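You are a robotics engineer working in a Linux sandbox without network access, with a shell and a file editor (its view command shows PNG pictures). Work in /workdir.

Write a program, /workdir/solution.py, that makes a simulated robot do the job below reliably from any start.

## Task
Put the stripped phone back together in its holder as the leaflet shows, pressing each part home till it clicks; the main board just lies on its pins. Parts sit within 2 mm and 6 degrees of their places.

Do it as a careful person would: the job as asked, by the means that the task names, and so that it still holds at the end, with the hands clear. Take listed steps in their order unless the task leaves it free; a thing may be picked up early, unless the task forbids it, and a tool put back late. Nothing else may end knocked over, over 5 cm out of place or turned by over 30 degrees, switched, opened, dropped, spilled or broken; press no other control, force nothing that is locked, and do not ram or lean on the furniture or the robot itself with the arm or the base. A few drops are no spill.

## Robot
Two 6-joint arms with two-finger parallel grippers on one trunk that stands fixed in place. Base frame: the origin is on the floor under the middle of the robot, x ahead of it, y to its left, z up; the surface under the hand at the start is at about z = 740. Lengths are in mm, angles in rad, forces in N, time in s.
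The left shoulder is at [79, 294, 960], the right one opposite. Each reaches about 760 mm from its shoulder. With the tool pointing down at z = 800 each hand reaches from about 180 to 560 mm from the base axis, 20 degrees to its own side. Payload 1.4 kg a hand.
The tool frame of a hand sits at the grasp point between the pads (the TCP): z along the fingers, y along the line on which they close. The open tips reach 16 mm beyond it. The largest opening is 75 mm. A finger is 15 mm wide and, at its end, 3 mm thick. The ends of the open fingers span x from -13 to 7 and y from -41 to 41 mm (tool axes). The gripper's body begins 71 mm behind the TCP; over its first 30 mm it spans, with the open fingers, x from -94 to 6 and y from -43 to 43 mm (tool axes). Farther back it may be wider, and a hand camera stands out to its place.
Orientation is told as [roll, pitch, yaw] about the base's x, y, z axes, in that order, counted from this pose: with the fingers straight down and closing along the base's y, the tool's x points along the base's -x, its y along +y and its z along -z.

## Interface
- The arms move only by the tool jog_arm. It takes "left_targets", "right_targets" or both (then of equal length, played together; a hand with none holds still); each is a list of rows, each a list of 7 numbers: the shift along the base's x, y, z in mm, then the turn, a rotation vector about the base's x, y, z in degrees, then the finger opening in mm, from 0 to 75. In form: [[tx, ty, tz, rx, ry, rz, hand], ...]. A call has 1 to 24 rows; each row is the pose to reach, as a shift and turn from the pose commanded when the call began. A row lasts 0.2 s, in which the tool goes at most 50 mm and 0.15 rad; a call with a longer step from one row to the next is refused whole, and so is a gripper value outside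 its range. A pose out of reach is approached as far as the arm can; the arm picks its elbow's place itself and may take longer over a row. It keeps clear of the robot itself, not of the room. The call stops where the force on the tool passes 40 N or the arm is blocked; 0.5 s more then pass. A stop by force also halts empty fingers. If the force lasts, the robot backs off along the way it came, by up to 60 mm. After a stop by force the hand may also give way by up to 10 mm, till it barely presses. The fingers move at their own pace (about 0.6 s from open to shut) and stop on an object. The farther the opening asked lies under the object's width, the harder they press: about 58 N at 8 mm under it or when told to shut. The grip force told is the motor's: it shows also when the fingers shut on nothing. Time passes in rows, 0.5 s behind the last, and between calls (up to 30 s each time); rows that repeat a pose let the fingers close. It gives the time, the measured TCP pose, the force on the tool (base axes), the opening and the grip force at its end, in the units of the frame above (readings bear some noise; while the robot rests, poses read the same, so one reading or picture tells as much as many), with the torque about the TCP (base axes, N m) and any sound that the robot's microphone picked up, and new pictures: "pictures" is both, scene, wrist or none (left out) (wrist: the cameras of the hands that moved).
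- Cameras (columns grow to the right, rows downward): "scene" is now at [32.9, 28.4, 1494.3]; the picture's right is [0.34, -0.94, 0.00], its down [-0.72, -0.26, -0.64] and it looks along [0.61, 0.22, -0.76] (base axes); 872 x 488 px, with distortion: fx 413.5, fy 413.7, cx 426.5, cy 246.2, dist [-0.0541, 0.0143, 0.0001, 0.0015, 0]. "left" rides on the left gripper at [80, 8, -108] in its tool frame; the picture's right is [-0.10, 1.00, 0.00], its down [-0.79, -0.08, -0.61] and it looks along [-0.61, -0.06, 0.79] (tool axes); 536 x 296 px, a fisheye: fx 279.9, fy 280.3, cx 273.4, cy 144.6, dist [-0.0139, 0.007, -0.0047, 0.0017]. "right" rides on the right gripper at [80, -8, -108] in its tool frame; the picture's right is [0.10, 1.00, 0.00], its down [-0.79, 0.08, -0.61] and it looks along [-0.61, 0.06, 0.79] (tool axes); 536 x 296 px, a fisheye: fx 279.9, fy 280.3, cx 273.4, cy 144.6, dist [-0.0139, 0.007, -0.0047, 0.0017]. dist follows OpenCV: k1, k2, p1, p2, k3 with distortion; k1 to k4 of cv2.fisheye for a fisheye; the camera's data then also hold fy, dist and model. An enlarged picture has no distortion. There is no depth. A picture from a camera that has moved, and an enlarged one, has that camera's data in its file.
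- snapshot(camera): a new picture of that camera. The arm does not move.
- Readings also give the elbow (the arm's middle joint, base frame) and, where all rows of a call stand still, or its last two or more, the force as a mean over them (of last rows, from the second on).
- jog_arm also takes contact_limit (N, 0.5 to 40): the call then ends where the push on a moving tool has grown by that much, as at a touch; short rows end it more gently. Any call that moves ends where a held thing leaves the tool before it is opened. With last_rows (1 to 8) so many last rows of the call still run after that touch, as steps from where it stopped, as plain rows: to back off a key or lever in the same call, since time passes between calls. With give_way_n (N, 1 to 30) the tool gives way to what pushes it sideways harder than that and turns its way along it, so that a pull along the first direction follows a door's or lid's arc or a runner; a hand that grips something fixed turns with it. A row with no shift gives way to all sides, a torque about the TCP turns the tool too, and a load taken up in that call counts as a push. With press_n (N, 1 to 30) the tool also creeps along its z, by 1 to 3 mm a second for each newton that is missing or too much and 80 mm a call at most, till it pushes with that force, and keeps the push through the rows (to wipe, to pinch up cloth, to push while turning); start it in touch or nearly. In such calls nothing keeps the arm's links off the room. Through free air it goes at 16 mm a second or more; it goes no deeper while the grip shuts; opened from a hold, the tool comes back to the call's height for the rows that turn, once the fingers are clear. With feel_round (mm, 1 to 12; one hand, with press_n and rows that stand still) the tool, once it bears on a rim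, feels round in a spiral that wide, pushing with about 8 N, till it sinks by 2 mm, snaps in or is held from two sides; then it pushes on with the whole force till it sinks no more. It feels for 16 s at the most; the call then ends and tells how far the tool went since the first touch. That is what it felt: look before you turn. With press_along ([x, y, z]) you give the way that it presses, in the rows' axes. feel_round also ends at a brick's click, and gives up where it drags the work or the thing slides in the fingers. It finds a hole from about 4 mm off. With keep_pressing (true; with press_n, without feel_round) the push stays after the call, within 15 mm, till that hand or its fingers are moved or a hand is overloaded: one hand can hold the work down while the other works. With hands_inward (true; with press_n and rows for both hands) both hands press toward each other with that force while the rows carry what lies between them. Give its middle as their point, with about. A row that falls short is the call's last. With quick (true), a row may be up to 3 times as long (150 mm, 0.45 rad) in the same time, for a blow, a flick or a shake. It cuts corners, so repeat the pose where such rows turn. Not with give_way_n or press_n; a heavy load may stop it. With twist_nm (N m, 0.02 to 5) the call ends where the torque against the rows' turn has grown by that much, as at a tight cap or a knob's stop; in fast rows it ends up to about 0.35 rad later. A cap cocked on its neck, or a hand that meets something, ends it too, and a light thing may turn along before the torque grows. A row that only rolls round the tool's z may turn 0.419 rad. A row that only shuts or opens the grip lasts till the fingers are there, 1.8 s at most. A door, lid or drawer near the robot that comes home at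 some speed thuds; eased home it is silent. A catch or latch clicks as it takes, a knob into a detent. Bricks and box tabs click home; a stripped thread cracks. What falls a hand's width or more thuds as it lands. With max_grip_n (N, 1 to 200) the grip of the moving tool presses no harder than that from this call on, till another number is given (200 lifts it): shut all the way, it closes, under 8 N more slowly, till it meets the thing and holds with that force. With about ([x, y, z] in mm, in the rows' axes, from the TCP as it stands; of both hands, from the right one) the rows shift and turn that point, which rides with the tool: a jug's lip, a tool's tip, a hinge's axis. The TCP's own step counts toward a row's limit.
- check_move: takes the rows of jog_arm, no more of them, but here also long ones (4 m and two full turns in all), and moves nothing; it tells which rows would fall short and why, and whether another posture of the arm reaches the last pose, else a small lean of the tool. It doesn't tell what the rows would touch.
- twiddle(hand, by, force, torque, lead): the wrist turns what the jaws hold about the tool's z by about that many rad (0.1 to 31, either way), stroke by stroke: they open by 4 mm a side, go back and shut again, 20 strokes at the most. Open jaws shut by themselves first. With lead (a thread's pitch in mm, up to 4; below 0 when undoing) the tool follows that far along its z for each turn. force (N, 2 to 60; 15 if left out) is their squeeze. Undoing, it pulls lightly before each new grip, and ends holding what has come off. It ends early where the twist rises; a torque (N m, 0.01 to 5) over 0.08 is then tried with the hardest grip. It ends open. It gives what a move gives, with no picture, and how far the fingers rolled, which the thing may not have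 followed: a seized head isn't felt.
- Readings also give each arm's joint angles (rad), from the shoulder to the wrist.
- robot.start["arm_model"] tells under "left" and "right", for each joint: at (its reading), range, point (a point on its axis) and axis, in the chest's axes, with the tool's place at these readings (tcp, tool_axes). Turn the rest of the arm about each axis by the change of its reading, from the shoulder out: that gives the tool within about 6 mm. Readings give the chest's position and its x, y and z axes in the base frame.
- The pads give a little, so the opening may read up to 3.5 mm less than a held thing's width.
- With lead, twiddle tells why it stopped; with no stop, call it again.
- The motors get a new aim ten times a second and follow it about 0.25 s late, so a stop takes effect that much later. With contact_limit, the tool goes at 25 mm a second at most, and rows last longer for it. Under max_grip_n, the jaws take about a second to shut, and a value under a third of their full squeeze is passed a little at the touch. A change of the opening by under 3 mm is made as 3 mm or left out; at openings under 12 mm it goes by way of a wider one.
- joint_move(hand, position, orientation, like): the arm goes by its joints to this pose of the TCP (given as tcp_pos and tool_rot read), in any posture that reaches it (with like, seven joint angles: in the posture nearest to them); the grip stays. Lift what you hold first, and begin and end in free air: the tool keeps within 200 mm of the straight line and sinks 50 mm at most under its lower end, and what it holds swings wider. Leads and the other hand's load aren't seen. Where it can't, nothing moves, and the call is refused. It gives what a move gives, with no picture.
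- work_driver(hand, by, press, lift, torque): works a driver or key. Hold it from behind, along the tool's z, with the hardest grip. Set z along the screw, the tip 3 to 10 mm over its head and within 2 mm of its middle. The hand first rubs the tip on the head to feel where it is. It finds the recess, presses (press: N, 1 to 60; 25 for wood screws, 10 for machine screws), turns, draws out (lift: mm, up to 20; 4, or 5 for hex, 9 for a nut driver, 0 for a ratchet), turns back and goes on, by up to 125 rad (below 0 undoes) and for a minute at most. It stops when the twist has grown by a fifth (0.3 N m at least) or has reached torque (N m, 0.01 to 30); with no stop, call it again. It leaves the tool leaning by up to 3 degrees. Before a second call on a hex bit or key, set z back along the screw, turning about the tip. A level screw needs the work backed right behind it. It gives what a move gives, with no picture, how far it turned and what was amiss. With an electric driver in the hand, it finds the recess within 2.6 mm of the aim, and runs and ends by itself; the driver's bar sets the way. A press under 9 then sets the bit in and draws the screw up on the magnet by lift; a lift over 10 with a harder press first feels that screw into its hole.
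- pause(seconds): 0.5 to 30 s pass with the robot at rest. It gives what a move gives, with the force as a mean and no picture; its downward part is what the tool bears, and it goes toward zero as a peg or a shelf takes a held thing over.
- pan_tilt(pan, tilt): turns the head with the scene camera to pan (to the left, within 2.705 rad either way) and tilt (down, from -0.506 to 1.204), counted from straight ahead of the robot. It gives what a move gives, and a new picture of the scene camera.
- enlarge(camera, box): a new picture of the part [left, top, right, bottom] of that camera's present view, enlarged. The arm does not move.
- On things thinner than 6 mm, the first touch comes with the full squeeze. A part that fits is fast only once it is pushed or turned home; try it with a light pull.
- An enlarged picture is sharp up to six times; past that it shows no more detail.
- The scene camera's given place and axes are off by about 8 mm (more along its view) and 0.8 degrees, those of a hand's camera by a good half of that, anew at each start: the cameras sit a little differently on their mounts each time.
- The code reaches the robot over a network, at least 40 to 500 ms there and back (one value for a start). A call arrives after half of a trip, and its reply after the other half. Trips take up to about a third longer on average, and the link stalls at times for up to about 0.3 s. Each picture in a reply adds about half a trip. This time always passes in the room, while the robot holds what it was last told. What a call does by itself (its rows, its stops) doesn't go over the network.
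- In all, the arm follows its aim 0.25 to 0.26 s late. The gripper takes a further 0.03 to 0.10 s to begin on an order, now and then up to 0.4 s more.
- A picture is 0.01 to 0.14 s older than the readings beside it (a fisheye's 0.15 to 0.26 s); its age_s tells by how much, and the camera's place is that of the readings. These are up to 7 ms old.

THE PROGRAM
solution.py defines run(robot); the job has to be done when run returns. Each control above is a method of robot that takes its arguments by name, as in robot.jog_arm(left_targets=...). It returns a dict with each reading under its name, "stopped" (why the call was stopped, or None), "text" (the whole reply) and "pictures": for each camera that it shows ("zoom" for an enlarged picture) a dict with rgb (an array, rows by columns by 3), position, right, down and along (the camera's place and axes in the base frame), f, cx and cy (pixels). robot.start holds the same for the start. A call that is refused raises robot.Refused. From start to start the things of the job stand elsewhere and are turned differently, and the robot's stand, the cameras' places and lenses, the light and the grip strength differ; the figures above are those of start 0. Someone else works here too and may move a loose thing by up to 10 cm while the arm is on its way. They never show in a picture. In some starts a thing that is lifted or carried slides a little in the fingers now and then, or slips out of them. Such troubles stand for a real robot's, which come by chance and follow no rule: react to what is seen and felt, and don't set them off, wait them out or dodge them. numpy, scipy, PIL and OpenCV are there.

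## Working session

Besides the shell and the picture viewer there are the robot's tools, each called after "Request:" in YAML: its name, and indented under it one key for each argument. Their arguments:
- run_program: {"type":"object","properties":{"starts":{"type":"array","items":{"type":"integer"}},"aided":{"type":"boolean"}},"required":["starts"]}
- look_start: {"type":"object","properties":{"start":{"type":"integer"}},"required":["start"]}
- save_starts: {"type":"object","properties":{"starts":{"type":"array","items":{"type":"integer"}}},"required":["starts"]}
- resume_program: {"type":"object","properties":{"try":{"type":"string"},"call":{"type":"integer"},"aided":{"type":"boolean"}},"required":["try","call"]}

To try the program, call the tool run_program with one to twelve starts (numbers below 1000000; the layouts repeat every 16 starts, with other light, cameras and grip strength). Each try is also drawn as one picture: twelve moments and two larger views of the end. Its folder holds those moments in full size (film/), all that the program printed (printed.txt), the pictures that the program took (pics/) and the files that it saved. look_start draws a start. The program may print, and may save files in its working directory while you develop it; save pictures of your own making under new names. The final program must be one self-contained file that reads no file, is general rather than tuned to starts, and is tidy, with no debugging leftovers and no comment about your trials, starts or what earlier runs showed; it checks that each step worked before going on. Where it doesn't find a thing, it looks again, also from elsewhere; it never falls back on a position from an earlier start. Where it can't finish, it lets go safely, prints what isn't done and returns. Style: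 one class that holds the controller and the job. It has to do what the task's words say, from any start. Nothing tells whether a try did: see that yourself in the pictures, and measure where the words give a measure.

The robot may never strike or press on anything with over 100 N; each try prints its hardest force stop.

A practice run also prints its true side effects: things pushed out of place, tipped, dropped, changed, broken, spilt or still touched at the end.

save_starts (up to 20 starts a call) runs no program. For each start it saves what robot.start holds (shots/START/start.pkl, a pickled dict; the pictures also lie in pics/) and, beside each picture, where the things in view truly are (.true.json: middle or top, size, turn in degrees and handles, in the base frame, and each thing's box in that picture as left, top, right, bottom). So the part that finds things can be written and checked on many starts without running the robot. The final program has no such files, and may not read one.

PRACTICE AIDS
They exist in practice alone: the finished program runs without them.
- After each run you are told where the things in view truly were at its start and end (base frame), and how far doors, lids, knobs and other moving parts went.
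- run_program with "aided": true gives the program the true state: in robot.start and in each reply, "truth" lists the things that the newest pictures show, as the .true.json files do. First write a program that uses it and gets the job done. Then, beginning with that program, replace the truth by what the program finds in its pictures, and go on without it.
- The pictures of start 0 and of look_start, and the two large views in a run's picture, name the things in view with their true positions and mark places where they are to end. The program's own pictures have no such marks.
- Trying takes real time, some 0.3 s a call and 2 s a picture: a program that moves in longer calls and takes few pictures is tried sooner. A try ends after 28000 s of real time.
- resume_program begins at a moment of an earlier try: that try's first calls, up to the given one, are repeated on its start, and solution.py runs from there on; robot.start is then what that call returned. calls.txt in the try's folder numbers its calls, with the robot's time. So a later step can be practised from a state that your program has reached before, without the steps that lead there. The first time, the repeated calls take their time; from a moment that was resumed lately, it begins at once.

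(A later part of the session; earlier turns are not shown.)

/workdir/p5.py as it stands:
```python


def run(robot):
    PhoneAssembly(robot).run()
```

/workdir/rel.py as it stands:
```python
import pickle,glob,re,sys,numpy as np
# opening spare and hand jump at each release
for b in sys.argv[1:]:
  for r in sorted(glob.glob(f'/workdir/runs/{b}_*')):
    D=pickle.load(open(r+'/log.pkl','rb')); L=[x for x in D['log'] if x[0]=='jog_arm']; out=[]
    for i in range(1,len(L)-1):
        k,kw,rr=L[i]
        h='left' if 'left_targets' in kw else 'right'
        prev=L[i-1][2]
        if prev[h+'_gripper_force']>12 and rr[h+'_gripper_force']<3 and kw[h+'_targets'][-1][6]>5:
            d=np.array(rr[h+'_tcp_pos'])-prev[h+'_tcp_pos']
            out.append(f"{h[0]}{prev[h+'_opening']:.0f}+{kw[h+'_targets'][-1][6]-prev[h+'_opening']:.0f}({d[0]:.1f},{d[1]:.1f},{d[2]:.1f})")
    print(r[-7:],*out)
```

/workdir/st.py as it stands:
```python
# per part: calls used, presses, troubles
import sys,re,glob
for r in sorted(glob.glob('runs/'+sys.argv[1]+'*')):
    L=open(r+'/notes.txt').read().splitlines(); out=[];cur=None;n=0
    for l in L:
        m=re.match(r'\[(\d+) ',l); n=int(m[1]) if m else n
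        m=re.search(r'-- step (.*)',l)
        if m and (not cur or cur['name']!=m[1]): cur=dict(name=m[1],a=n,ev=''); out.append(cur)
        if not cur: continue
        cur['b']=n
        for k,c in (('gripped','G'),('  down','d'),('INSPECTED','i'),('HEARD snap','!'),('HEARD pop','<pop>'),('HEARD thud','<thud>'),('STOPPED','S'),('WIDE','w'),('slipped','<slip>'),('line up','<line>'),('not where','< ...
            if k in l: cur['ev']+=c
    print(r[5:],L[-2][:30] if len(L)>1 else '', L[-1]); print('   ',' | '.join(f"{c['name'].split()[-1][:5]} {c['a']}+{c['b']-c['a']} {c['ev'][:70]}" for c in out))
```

Request:
run_program:
  starts: [92,93,94,95,96,97,98,99,100,101,102,103]
  aided: true

```text
start 92: the program ran to its end; ended at 888 s after 522 calls; force stops 0; side effects: none; picture: runs/039_start92/film.png
truly, at the start (base frame, mm): main board middle [464.0, 155.0, 756.0], turned -80.0 degrees; processor shield middle [535.0, 80.0, 756.0], turned -58.0 degrees; camera unit middle [595.0, 80.0, 758.0], turned -108.0 degrees; earpiece unit middle [600.0, -130.0, 757.0], turned -78.0 degrees; charging port unit middle [540.0, -133.0, 757.0], turned -160.0 degrees; loudspeaker unit middle [480.0, -130.0, 757.0], turned -65.0 degrees; vibration motor middle [475.0, 80.0, 757.0], turned -90.0 degrees; slim battery middle [560.0, -210.0, 757.0], turned -106.0 degrees; back cover middle [578.0, 165.0, 751.0], turned -90.0 degrees; clamped phone frame middle [530.0, -25.0, 765.0], turned -90.0 degrees; beige job board middle [530.0, -25.0, 748.0], turned -90.0 degrees
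truly, at the end (base frame, mm): main board middle [559.0, -25.0, 781.0], turned -90.0 degrees; processor shield middle [559.0, -25.0, 783.0], turned -90.0 degrees; camera unit middle [581.0, -10.0, 781.0], turned -91.0 degrees; loudspeaker unit middle [479.0, -42.0, 780.0], turned -89.0 degrees; vibration motor middle [478.0, -8.0, 780.0], turned -91.0 degrees; slim battery middle [517.0, -25.0, 781.0], turned -90.0 degrees; back cover middle [530.0, -25.0, 782.0], turned -90.0 degrees
The phone is back together.
calls 522 zooms 73 sim 887.8 real 1205 cpu 67

start 93: the program ran to its end; ended at 681 s after 474 calls; force stops 0; side effects: none; picture: runs/039_start93/film.png
truly, at the start (base frame, mm): main board middle [464.0, 155.0, 756.0], turned -80.0 degrees; processor shield middle [535.0, 80.0, 756.0], turned -58.0 degrees; camera unit middle [595.0, 80.0, 758.0], turned -108.0 degrees; earpiece unit middle [600.0, -130.0, 757.0], turned -78.0 degrees; charging port unit middle [540.0, -133.0, 757.0], turned -160.0 degrees; loudspeaker unit middle [480.0, -130.0, 757.0], turned -65.0 degrees; vibration motor middle [475.0, 80.0, 757.0], turned -90.0 degrees; slim battery middle [560.0, -210.0, 757.0], turned -106.0 degrees; back cover middle [572.0, 181.0, 751.0], turned 83.0 degrees; clamped phone frame middle [530.0, -25.0, 765.0], turned -90.0 degrees; beige job board middle [530.0, -25.0, 748.0], turned -90.0 degrees
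truly, at the end (base frame, mm): main board middle [559.0, -24.0, 781.0], turned -90.0 degrees; earpiece unit middle [584.0, -38.0, 780.0], turned -90.0 degrees; charging port unit middle [479.0, -25.0, 780.0], turned -90.0 degrees; loudspeaker unit middle [480.0, -42.0, 780.0], turned -89.0 degrees; vibration motor middle [479.0, -8.0, 780.0], turned -92.0 degrees; slim battery middle [518.0, -25.0, 781.0], turned -90.0 degrees; back cover middle [531.0, -25.0, 782.0], turned -90.0 degrees
The phone is back together.
calls 474 zooms 60 sim 680.8 real 1014 cpu 75

start 94: the program ran to its end; ended at 651 s after 454 calls; force stops 0; side effects: none; picture: runs/039_start94/film.png
truly, at the start (base frame, mm): main board middle [464.0, 105.0, 756.0], turned -80.0 degrees; processor shield middle [535.0, 30.0, 756.0], turned -58.0 degrees; camera unit middle [595.0, 30.0, 758.0], turned -108.0 degrees; earpiece unit middle [600.0, -180.0, 757.0], turned -78.0 degrees; charging port unit middle [540.0, -183.0, 757.0], turned -160.0 degrees; loudspeaker unit middle [480.0, -180.0, 757.0], turned -65.0 degrees; vibration motor middle [475.0, 30.0, 757.0], turned -90.0 degrees; slim battery middle [560.0, -260.0, 757.0], turned -106.0 degrees; back cover middle [547.0, 130.0, 751.0], turned -13.0 degrees; clamped phone frame middle [530.0, -75.0, 765.0], turned -90.0 degrees; beige job board middle [530.0, -75.0, 748.0], turned -90.0 degrees
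truly, at the end (base frame, mm): main board middle [559.0, -74.0, 781.0], turned -90.0 degrees; earpiece unit middle [584.0, -88.0, 780.0], turned -89.0 degrees; charging port unit middle [478.0, -75.0, 780.0], turned -89.0 degrees; loudspeaker unit middle [479.0, -92.0, 780.0], turned -90.0 degrees; vibration motor middle [478.0, -57.0, 780.0], turned -92.0 degrees; slim battery middle [517.0, -75.0, 781.0], turned -90.0 degrees; back cover middle [530.0, -75.0, 782.0], turned -90.0 degrees; clamped phone frame middle [530.0, -75.0, 765.0], turned -90.0 degrees; beige job board middle [530.0, -75.0, 748.0], turned -90.0 degrees
The phone is back together.
calls 454 zooms 61 sim 650.8 real 934 cpu 73

start 95: the program ran to its end; ended at 939 s after 600 calls; force stops 0; side effects: none; picture: runs/039_start95/film.png
truly, at the start (base frame, mm): main board middle [464.0, 155.0, 756.0], turned -80.0 degrees; processor shield middle [535.0, 80.0, 756.0], turned -58.0 degrees; camera unit middle [595.0, 80.0, 758.0], turned -108.0 degrees; earpiece unit middle [600.0, -130.0, 757.0], turned -78.0 degrees; charging port unit middle [540.0, -133.0, 757.0], turned -160.0 degrees; loudspeaker unit middle [480.0, -130.0, 757.0], turned -65.0 degrees; vibration motor middle [475.0, 80.0, 757.0], turned -90.0 degrees; slim battery middle [560.0, -210.0, 757.0], turned -106.0 degrees; back cover middle [560.0, 176.0, 751.0], turned -90.0 degrees; clamped phone frame middle [530.0, -25.0, 765.0], turned -90.0 degrees; beige job board middle [530.0, -25.0, 748.0], turned -90.0 degrees
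truly, at the end (base frame, mm): main board middle [559.0, -25.0, 781.0], turned -90.0 degrees; processor shield middle [559.0, -25.0, 783.0], turned -91.0 degrees; camera unit middle [582.0, -10.0, 781.0], turned -90.0 degrees; earpiece unit middle [584.0, -38.0, 780.0], turned -90.0 degrees; charging port unit middle [479.0, -25.0, 780.0], turned -91.0 degrees; loudspeaker unit middle [480.0, -43.0, 780.0], turned -90.0 degrees; vibration motor middle [479.0, -8.0, 780.0], turned -95.0 degrees; slim battery middle [518.0, -25.0, 781.0], turned -90.0 degrees; back cover middle [531.0, -25.0, 782.0], turned -90.0 degrees
The phone is back together.
calls 600 zooms 73 sim 939.1 real 1305 cpu 90

start 96: the program ran to its end; ended at 800 s after 533 calls; force stops 0; side effects: none; picture: runs/039_start96/film.png
truly, at the start (base frame, mm): main board middle [464.0, 155.0, 756.0], turned -80.0 degrees; processor shield middle [535.0, 80.0, 756.0], turned -58.0 degrees; camera unit middle [595.0, 80.0, 758.0], turned -108.0 degrees; earpiece unit middle [600.0, -130.0, 757.0], turned -78.0 degrees; charging port unit middle [540.0, -133.0, 757.0], turned -160.0 degrees; loudspeaker unit middle [480.0, -130.0, 757.0], turned -65.0 degrees; vibration motor middle [475.0, 80.0, 757.0], turned -90.0 degrees; slim battery middle [560.0, -210.0, 757.0], turned -106.0 degrees; back cover middle [578.0, 165.0, 751.0], turned -90.0 degrees; clamped phone frame middle [530.0, -25.0, 765.0], turned -90.0 degrees; beige job board middle [530.0, -25.0, 748.0], turned -90.0 degrees
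truly, at the end (base frame, mm): main board middle [559.0, -25.0, 781.0], turned -90.0 degrees; processor shield middle [559.0, -25.0, 783.0], turned -90.0 degrees; camera unit middle [582.0, -10.0, 781.0], turned -90.0 degrees; charging port unit middle [479.0, -25.0, 780.0], turned -90.0 degrees; loudspeaker unit middle [480.0, -43.0, 780.0], turned -89.0 degrees; slim battery middle [518.0, -25.0, 781.0], turned -90.0 degrees; back cover middle [531.0, -25.0, 782.0], turned -90.0 degrees
The phone is back together.
calls 533 zooms 72 sim 799.7 real 1184 cpu 107

start 97: the program ran to its end; ended at 759 s after 470 calls; force stops 0; side effects: none; picture: runs/039_start97/film.png
truly, at the start (base frame, mm): main board middle [464.0, 155.0, 756.0], turned -80.0 degrees; processor shield middle [535.0, 80.0, 756.0], turned -58.0 degrees; camera unit middle [595.0, 80.0, 758.0], turned -108.0 degrees; earpiece unit middle [600.0, -130.0, 757.0], turned -78.0 degrees; charging port unit middle [540.0, -133.0, 757.0], turned -160.0 degrees; loudspeaker unit middle [480.0, -130.0, 757.0], turned -65.0 degrees; vibration motor middle [475.0, 80.0, 757.0], turned -90.0 degrees; slim battery middle [560.0, -210.0, 757.0], turned -106.0 degrees; back cover middle [578.0, 165.0, 751.0], turned -90.0 degrees; clamped phone frame middle [530.0, -25.0, 765.0], turned -90.0 degrees; beige job board middle [530.0, -25.0, 748.0], turned -90.0 degrees
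truly, at the end (base frame, mm): main board middle [559.0, -25.0, 781.0], turned -90.0 degrees; processor shield middle [559.0, -25.0, 783.0], turned -90.0 degrees; camera unit middle [581.0, -10.0, 781.0], turned -90.0 degrees; loudspeaker unit middle [479.0, -42.0, 780.0], turned -90.0 degrees; vibration motor middle [478.0, -8.0, 780.0], turned -92.0 degrees; slim battery middle [517.0, -25.0, 781.0], turned -90.0 degrees; back cover middle [530.0, -25.0, 782.0], turned -90.0 degrees
The phone is back together.
calls 470 zooms 60 sim 758.4 real 1061 cpu 65

start 98: the program ran to its end; ended at 651 s after 429 calls; force stops 0; side effects: none; picture: runs/039_start98/film.png
truly, at the start (base frame, mm): main board middle [464.0, 155.0, 756.0], turned -80.0 degrees; processor shield middle [535.0, 80.0, 756.0], turned -58.0 degrees; camera unit middle [595.0, 80.0, 758.0], turned -108.0 degrees; earpiece unit middle [600.0, -130.0, 757.0], turned -78.0 degrees; charging port unit middle [540.0, -133.0, 757.0], turned -160.0 degrees; loudspeaker unit middle [480.0, -130.0, 757.0], turned -65.0 degrees; vibration motor middle [475.0, 80.0, 757.0], turned -90.0 degrees; slim battery middle [560.0, -210.0, 757.0], turned -106.0 degrees; back cover middle [578.0, 165.0, 751.0], turned -90.0 degrees; clamped phone frame middle [530.0, -25.0, 765.0], turned -90.0 degrees; beige job board middle [530.0, -25.0, 748.0], turned -90.0 degrees
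truly, at the end (base frame, mm): main board middle [559.0, -25.0, 781.0], turned -90.0 degrees; processor shield middle [559.0, -25.0, 783.0], turned -89.0 degrees; camera unit middle [582.0, -10.0, 781.0], turned -90.0 degrees; charging port unit middle [479.0, -25.0, 780.0], turned -91.0 degrees; loudspeaker unit middle [480.0, -42.0, 780.0], turned -89.0 degrees; vibration motor middle [479.0, -8.0, 780.0], turned -88.0 degrees; slim battery middle [518.0, -25.0, 781.0], turned -90.0 degrees; back cover middle [531.0, -25.0, 782.0], turned -90.0 degrees
The phone is back together.
calls 429 zooms 58 sim 651.4 real 934 cpu 61

start 99: the program ran to its end; ended at 802 s after 416 calls; force stops 0; side effects: none; picture: runs/039_start99/film.png
truly, at the start (base frame, mm): main board middle [464.0, 155.0, 756.0], turned -80.0 degrees; processor shield middle [535.0, 80.0, 756.0], turned -58.0 degrees; camera unit middle [595.0, 80.0, 758.0], turned -108.0 degrees; earpiece unit middle [600.0, -130.0, 757.0], turned -78.0 degrees; charging port unit middle [540.0, -133.0, 757.0], turned -160.0 degrees; loudspeaker unit middle [480.0, -130.0, 757.0], turned -65.0 degrees; vibration motor middle [475.0, 80.0, 757.0], turned -90.0 degrees; slim battery middle [560.0, -210.0, 757.0], turned -106.0 degrees; back cover middle [578.0, 165.0, 751.0], turned -90.0 degrees; clamped phone frame middle [530.0, -25.0, 765.0], turned -90.0 degrees; beige job board middle [530.0, -25.0, 748.0], turned -90.0 degrees
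truly, at the end (base frame, mm): main board middle [559.0, -26.0, 781.0], turned -90.0 degrees; earpiece unit middle [584.0, -38.0, 780.0], turned -90.0 degrees; charging port unit middle [478.0, -25.0, 780.0], turned -91.0 degrees; loudspeaker unit middle [479.0, -43.0, 780.0], turned -90.0 degrees; slim battery middle [517.0, -25.0, 781.0], turned -90.0 degrees; back cover middle [530.0, -25.0, 782.0], turned -90.0 degrees
The phone is back together.
calls 416 zooms 58 sim 802.0 real 1038 cpu 59

start 100: the program ran to its end; ended at 817 s after 468 calls; force stops 0; side effects: none; picture: runs/039_start100/film.png
truly, at the start (base frame, mm): main board middle [464.0, 155.0, 756.0], turned -80.0 degrees; processor shield middle [535.0, 80.0, 756.0], turned -58.0 degrees; camera unit middle [595.0, 80.0, 758.0], turned -108.0 degrees; earpiece unit middle [600.0, -130.0, 757.0], turned -78.0 degrees; charging port unit middle [540.0, -133.0, 757.0], turned -160.0 degrees; loudspeaker unit middle [480.0, -130.0, 757.0], turned -65.0 degrees; vibration motor middle [475.0, 80.0, 757.0], turned -90.0 degrees; slim battery middle [560.0, -210.0, 757.0], turned -106.0 degrees; back cover middle [578.0, 165.0, 751.0], turned -90.0 degrees; clamped phone frame middle [530.0, -25.0, 765.0], turned -90.0 degrees; beige job board middle [530.0, -25.0, 748.0], turned -90.0 degrees
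truly, at the end (base frame, mm): main board middle [559.0, -25.0, 781.0], turned -90.0 degrees; processor shield middle [559.0, -25.0, 783.0], turned -90.0 degrees; camera unit middle [582.0, -10.0, 781.0], turned -90.0 degrees; charging port unit middle [479.0, -25.0, 780.0], turned -91.0 degrees; loudspeaker unit middle [480.0, -43.0, 780.0], turned -91.0 degrees; vibration motor middle [479.0, -8.0, 780.0], turned -79.0 degrees; slim battery middle [518.0, -25.0, 781.0], turned -90.0 degrees; back cover middle [531.0, -25.0, 782.0], turned -90.0 degrees
The phone is back together.
calls 468 zooms 60 sim 816.6 real 1100 cpu 64

start 101: the program ran to its end; ended at 610 s after 413 calls; force stops 0; side effects: none; picture: runs/039_start101/film.png
truly, at the start (base frame, mm): main board middle [464.0, 155.0, 756.0], turned -80.0 degrees; processor shield middle [535.0, 80.0, 756.0], turned -58.0 degrees; camera unit middle [595.0, 80.0, 758.0], turned -108.0 degrees; earpiece unit middle [600.0, -130.0, 757.0], turned -78.0 degrees; charging port unit middle [540.0, -133.0, 757.0], turned -160.0 degrees; loudspeaker unit middle [480.0, -130.0, 757.0], turned -65.0 degrees; vibration motor middle [475.0, 80.0, 757.0], turned -90.0 degrees; slim battery middle [560.0, -210.0, 757.0], turned -106.0 degrees; back cover middle [578.0, 165.0, 751.0], turned -90.0 degrees; clamped phone frame middle [530.0, -25.0, 765.0], turned -90.0 degrees; beige job board middle [530.0, -25.0, 748.0], turned -90.0 degrees
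truly, at the end (base frame, mm): main board middle [559.0, -25.0, 781.0], turned -90.0 degrees; processor shield middle [559.0, -25.0, 783.0], turned -90.0 degrees; camera unit middle [581.0, -10.0, 781.0], turned -90.0 degrees; loudspeaker unit middle [479.0, -42.0, 780.0], turned -89.0 degrees; vibration motor middle [478.0, -8.0, 780.0], turned -90.0 degrees; slim battery middle [517.0, -25.0, 781.0], turned -90.0 degrees; back cover middle [530.0, -25.0, 782.0], turned -90.0 degrees
The phone is back together.
calls 413 zooms 57 sim 610.1 real 886 cpu 61

start 102: the program ran to its end; ended at 676 s after 450 calls; force stops 0; side effects: none; picture: runs/039_start102/film.png
truly, at the start (base frame, mm): main board middle [464.0, 155.0, 756.0], turned -80.0 degrees; processor shield middle [535.0, 80.0, 756.0], turned -58.0 degrees; camera unit middle [595.0, 80.0, 758.0], turned -108.0 degrees; earpiece unit middle [600.0, -130.0, 757.0], turned -78.0 degrees; charging port unit middle [540.0, -133.0, 757.0], turned -160.0 degrees; loudspeaker unit middle [480.0, -130.0, 757.0], turned -65.0 degrees; vibration motor middle [475.0, 80.0, 757.0], turned -90.0 degrees; slim battery middle [560.0, -210.0, 757.0], turned -106.0 degrees; back cover middle [578.0, 165.0, 751.0], turned -90.0 degrees; clamped phone frame middle [530.0, -25.0, 765.0], turned -90.0 degrees; beige job board middle [530.0, -25.0, 748.0], turned -90.0 degrees
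truly, at the end (base frame, mm): main board middle [559.0, -25.0, 781.0], turned -90.0 degrees; processor shield middle [559.0, -25.0, 783.0], turned -89.0 degrees; camera unit middle [581.0, -10.0, 781.0], turned -90.0 degrees; charging port unit middle [478.0, -25.0, 780.0], turned -89.0 degrees; loudspeaker unit middle [479.0, -42.0, 780.0], turned -89.0 degrees; slim battery middle [517.0, -25.0, 781.0], turned -90.0 degrees; back cover middle [530.0, -25.0, 782.0], turned -90.0 degrees
The phone is back together.
calls 450 zooms 64 sim 676.1 real 948 cpu 73

start 103: the program ran to its end; ended at 671 s after 432 calls; force stops 0; side effects: none; picture: runs/039_start103/film.png
truly, at the start (base frame, mm): main board middle [464.0, 155.0, 756.0], turned -80.0 degrees; processor shield middle [535.0, 80.0, 756.0], turned -58.0 degrees; camera unit middle [595.0, 80.0, 758.0], turned -108.0 degrees; earpiece unit middle [600.0, -130.0, 757.0], turned -78.0 degrees; charging port unit middle [540.0, -133.0, 757.0], turned -160.0 degrees; loudspeaker unit middle [480.0, -130.0, 757.0], turned -65.0 degrees; vibration motor middle [475.0, 80.0, 757.0], turned -90.0 degrees; slim battery middle [560.0, -210.0, 757.0], turned -106.0 degrees; back cover middle [578.0, 165.0, 751.0], turned -90.0 degrees; clamped phone frame middle [530.0, -25.0, 765.0], turned -90.0 degrees; beige job board middle [530.0, -25.0, 748.0], turned -90.0 degrees
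truly, at the end (base frame, mm): main board middle [559.0, -25.0, 781.0], turned -90.0 degrees; processor shield middle [559.0, -25.0, 783.0], turned -89.0 degrees; camera unit middle [581.0, -10.0, 781.0], turned -90.0 degrees; charging port unit middle [478.0, -25.0, 780.0], turned -91.0 degrees; loudspeaker unit middle [479.0, -42.0, 780.0], turned -91.0 degrees; slim battery middle [517.0, -25.0, 781.0], turned -90.0 degrees; back cover middle [530.0, -25.0, 782.0], turned -90.0 degrees
The phone is back together.
calls 432 zooms 58 sim 671.2 real 946 cpu 61
```

```bash
cd /workdir; python3 st.py 039; python3 rel.py 039
```

```text
039_start100 The phone is back together. calls 468 zooms 60 sim 816.6 real 1100 cpu 64
    earpi 0+95 Gdid! | camer 95+43 Gdid! | port 138+39 Gdid! | motor 177+44 Gdid! | louds 221+61 Gdidid! | board 282+27 Gdi | shiel 309+56 Gddid! | batte 365+56 Gdid! | cover 421+45 Gdid!
039_start101 The phone is back together. calls 413 zooms 57 sim 610.1 real 886 cpu 61
    earpi 0+75 Gdid! | camer 75+43 Gdid! | port 118+50 Gdid! | motor 168+40 Gdid! | louds 208+36 Gdid! | board 244+34 Gdi | shiel 278+39 Gdid! | batte 317+48 Gdid! | cover 365+46 Gdid!
039_start102 The phone is back together. calls 450 zooms 64 sim 676.1 real 948 cpu 73
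    earpi 0+78 Gdid! | camer 78+39 Gdid! | port 117+50 Gdid! | motor 167+52 Gdid! | louds 219+44 Gdid! | board 263+46 Gdwidi | shiel 309+48 <lost>FGdid! | batte 357+49 Gdid! | cover 406+42 Gdid!
039_start103 The phone is back together. calls 432 zooms 58 sim 671.2 real 946 cpu 61
    earpi 0+67 Gdid! | camer 67+41 Gdid! | port 108+60 Gdid! | motor 168+44 Gdi!d | louds 212+43 Gdi!d | board 255+35 Gdi | shiel 290+41 Gdid! | batte 331+50 Gdid! | cover 381+49 Gdid!
039_start92 The phone is back together. calls 522 zooms 73 sim 887.8 real 1205 cpu 67
    earpi 0+75 Gdid! | camer 75+51 Gwdid! | port 126+119 Gdddd<guides>ddwdwid! | motor 245+52 Gdid! | louds 297+40 Gdid! | board 337+34 Gdi | shiel 371+59 Gddid! | batte 430+38 Gdid! | cover 468+52 Gdid!
039_start93 The phone is back together. calls 474 zooms 60 sim 680.8 real 1014 cpu 75
    earpi 0+86 Gddid! | camer 86+52 Gdid! | port 138+46 Gdid! | motor 184+44 Gdid! | louds 228+47 Gdid! | board 275+29 Gdi | shiel 304+47 Gdid! | batte 351+51 Gdid! | cover 402+70 GddGdid!
039_start94 The phone is back together. calls 454 zooms 61 sim 650.8 real 934 cpu 73
    earpi 0+81 Gdid! | camer 81+66 GdGdid! | port 147+37 Gdid! | motor 184+42 Gdid! | louds 226+46 Gdid! | board 272+35 Gdi | shiel 307+44 Gdid! | batte 351+45 Gdid! | cover 396+57 Gdwid!
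039_start95 The phone is back together. calls 600 zooms 73 sim 939.1 real 1305 cpu 90
    earpi 0+77 Gdid! | camer 77+51 Gdid! | port 128+55 Gddid! | motor 183+59 Gddid! | louds 242+42 Gdid! | board 284+125 Gdid<line>Gdi | shiel 409+62 Gdid! | batte 471+76 GS<slip>FdGdid! | cover 547+51 Gdid!
039_start96 The phone is back together. calls 533 zooms 72 sim 799.7 real 1184 cpu 107
    earpi 0+75 Gdid! | camer 75+41 Gdid! | port 116+50 Gdid! | motor 166+47 Gdid! | louds 213+58 Gdid! | board 271+117 GdddwiG<square>Gdi | shiel 388+48 Gdid! | batte 436+52 Gdid! | cover 488+43 Gdid!
039_start97 The phone is back together. calls 470 zooms 60 sim 758.4 real 1061 cpu 65
    earpi 0+84 Gddid! | camer 84+54 Gwwdid! | port 138+41 Gdid! | motor 179+50 Gdid! | louds 229+43 Gdid! | board 272+40 Gdi | shiel 312+55 Gdid! | batte 367+56 Gdwid! | cover 423+45 Gdi!d
039_start98 The phone is back together. calls 429 zooms 58 sim 651.4 real 934 cpu 61
    earpi 0+77 Gdid! | camer 77+44 Gdid! | port 121+58 Gdid! | motor 179+42 Gdid! | louds 221+39 Gdid! | board 260+33 Gdi | shiel 293+45 Gdid! | batte 338+45 Gdid! | cover 383+44 Gdid!
039_start99 The phone is back together. calls 416 zooms 58 sim 802.0 real 1038 cpu 59
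    earpi 0+76 Gdid! | camer 76+39 Gdid! | port 115+48 Gdid! | motor 163+43 Gdid! | louds 206+41 Gdid! | board 247+33 Gdi | shiel 280+44 Gdid! | batte 324+44 Gdid! | cover 368+46 Gdid!
tart100 r19+14(0.9,-1.3,0.5) l17+9(-0.2,0.1,-0.1) r15+14(-0.1,0.0,0.2) l10+14(-0.1,-0.2,0.2) r16+14(0.2,-0.8,0.2) l47+14(-2.1,1.1,-4.9) r29+14(1.0,-4.2,1.0) r43+14(0.0,-1.2,0.5) l57+14(-1.1,0.7,-1.0)
tart101 r19+14(0.8,1.7,0.7) l17+9(0.1,-0.2,0.3) r15+14(0.3,-0.3,0.2) l11+14(0.3,0.3,0.2) r16+14(0.2,0.1,0.2) l47+14(-1.2,1.1,-2.0) l29+14(0.6,-4.1,1.1) r43+14(0.1,-0.1,0.2) l57+14(-0.5,0.0,-0.2)
tart102 r19+14(-0.2,0.3,0.1) l17+9(0.1,0.8,-0.2) r15+14(0.6,2.5,1.4) l11+14(0.2,0.1,0.1) r16+14(0.4,0.1,0.2) l47+14(0.7,-0.3,0.3) l29+14(-0.4,-4.8,0.1) r43+14(0.3,-3.5,0.7) l58+14(0.0,-0.2,0.2)
tart103 r19+14(-0.1,-0.9,0.2) l17+9(0.1,0.1,0.2) r15+14(-0.6,1.0,0.5) l10+14(0.0,0.3,0.2) r16+14(0.0,0.0,0.1) l47+14(-0.5,0.6,-0.8) l30+14(-0.3,-3.0,0.0) r43+14(-2.6,-1.1,-3.4) l57+14(0.1,0.0,0.1)
start92 r19+14(0.6,0.9,0.4) l17+9(-0.7,0.3,-1.3) r15+14(0.0,0.4,0.3) l10+14(0.1,-0.1,0.2) r16+14(-0.2,-0.5,0.0) l47+14(0.1,-0.1,0.3) l29+14(1.0,0.3,0.6) r43+14(0.2,-3.8,0.4) l57+14(-0.5,0.4,-0.7)
start93 r19+14(0.1,-0.1,0.1) l17+9(0.0,-0.1,0.3) r15+14(0.1,0.0,0.2) l11+14(1.6,-0.4,0.5) r16+14(0.1,0.4,0.1) l47+14(0.0,-0.5,0.2) r30+14(1.8,-4.1,0.8) r43+14(0.7,2.1,0.9) l57+14(-0.1,0.3,0.1) l57+14(0.1,0.2,0.2)
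start94 r19+14(0.4,-1.4,0.6) l17+14(-0.1,-0.2,0.2) r17+9(0.2,-0.2,0.4) r15+14(0.3,-0.1,0.2) r11+14(-1.1,-0.7,0.4) r17+14(0.1,0.0,0.1) r47+14(0.1,0.0,0.2) r30+14(1.3,-4.3,0.9) r43+14(0.7,4.7,0.6) r57+14(-0.2,0.3,0.1)
start95 r19+14(-0.2,0.5,0.2) l17+9(2.7,-2.0,4.9) r15+14(-0.4,0.5,0.4) l11+14(-4.0,2.0,0.5) r16+14(-1.5,-1.0,-1.6) l47+14(0.3,-5.7,1.0) l47+13(0.0,0.2,-0.4) r47+14(0.2,-0.4,0.2) l29+14(-0.1,0.0,0.4) r43+14(0.1,0.3,0.3) l57+14(-0.3,-0.4,0.3)
start96 r19+14(0.2,-1.2,0.5) l17+9(-1.5,1.3,-2.8) r15+14(0.2,-0.1,0.1) l10+14(-0.3,-0.6,0.3) r16+14(0.2,0.0,0.2) l47+14(-0.1,4.6,-0.1) r47+14(0.2,-0.1,0.2) r30+14(1.7,-4.7,1.0) r43+14(-0.3,0.5,0.3) l58+14(0.1,0.1,0.2)
start97 r19+14(-0.1,0.1,0.2) l17+9(0.2,-0.3,0.4) r14+14(0.0,-0.2,0.2) l10+14(0.2,0.3,0.1) r16+14(0.1,-0.1,0.3) l47+14(0.3,-0.2,0.4) l30+14(0.6,-4.4,1.0) r43+14(1.7,-4.3,0.7) l57+14(0.1,-0.2,0.2)
start98 r19+14(0.2,-1.0,0.6) l17+9(0.0,0.2,0.2) r15+14(0.3,-0.4,0.2) l11+14(0.1,-0.1,0.4) r16+14(-0.1,0.1,0.2) l47+14(0.2,-0.1,0.3) r29+14(1.8,-4.8,1.2) r43+14(-0.3,0.8,0.1) l57+14(0.2,0.5,0.2)
start99 r19+14(0.0,0.3,0.2) l17+9(-0.1,-0.1,0.2) r15+14(0.7,2.2,0.9) l11+14(0.3,0.2,0.3) r16+14(-0.8,-0.6,-0.9) l47+14(0.0,-5.5,1.2) l29+14(0.3,-4.4,1.3) r43+14(0.2,-4.2,0.6) l57+14(0.3,0.4,0.1)
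```

```bash
cd /workdir; ls; cat mk.sh; wc -l p1.py p2.py p3.py p4.py p5.py; diff p4.py p4_v10.py && echo same
```

```text
an4.py
an4b.py
an5.py
an6.py
ba.py
ba2.py
ba2_poses.pkl
ba_poses.pkl
bo.py
bv.py
cal1.py
cal2.py
cl.py
cl2.py
cs.py
db.pkl
db.py
db2.py
dev.py
devlib.py
dr.py
dt.py
dv.py
e1.py
e2.py
e3.py
e4.py
e5.py
ed.py
ev.sh
fg.py
fg2.py
fm.py
fm0.pkl
fm1.pkl
fm2.pkl
fm2.py
fm3.pkl
fm3.py
fm4.py
fm5.pkl
fm5.py
fv.py
geo.py
gs.py
he.py
hs.py
id1.pkl
id1.py
id2.py
id3.py
jl.py
jm.py
kin.py
last.py
lg.py
mk.sh
mount.pkl
mv.py
obs.pkl
obs5.pkl
off.py
ov.py
p1.py
p1_old.py
p1_v5.py
p1_v7.py
p1_v8.py
p1_v9.py
p2.py
p2_v5.py
p2_v6.py
p2_v7.py
p2_v8.py
p2_v9.py
p3.py
p4.py
p4_old.py
p4_v10.py
p4_v2.py
p4_v3.py
p4_v4.py
p4_v5.py
p4_v7.py
p4_v8.py
p4_v9.py
p5.py
pa.py
pg.py
pics
plot.py
pm0.py
pr.py
pu.py
reach.py
rel.py
rf.py
rl2.py
runs
rx.py
ry.py
shots
sl.py
sn.py
solution.py
sp.py
st.py
start0
t1.py
t10.py
t2.py
t3.py
t4.py
t5.py
t6.py
t7.py
t8.py
t9.py
td.py
tpl0.txt
tpl1.txt
tpl2.txt
tpl3.txt
tpl4.txt
tpl5.txt
tr.py
ts.py
tx.py
view.py
vt.py
vt1.py
vt2.py
vt3.py
vt4.py
x0.py
x1.py
x2.py
x3.py
x4.py
x5.py
x6.py
x7.py
#!/bin/sh
# mk.sh [experiment [run call]]: build solution.py; without argument the final program
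if [ -n "$1" ]; then cat p1.py p2.py p3.py p4.py dev.py $1 > solution.py; else cat p1.py p2.py p3.py p4.py p5.py > solution.py; fi
if [ -n "$2" ]; then python3 -c "
import pickle,base64
c=pickle.load(open('runs/$2/log.pkl','rb'))['cks'][$3]
s=open('solution.py').read().replace(\"CHECKPOINT = ''\",'CHECKPOINT = '+repr(base64.b64encode(c).decode())); open('solution.py','w').write(s)"; fi
python3 -c "import solution"
  305 p1.py
  253 p2.py
   54 p3.py
  891 p4.py
    4 p5.py
 1507 total
same
```

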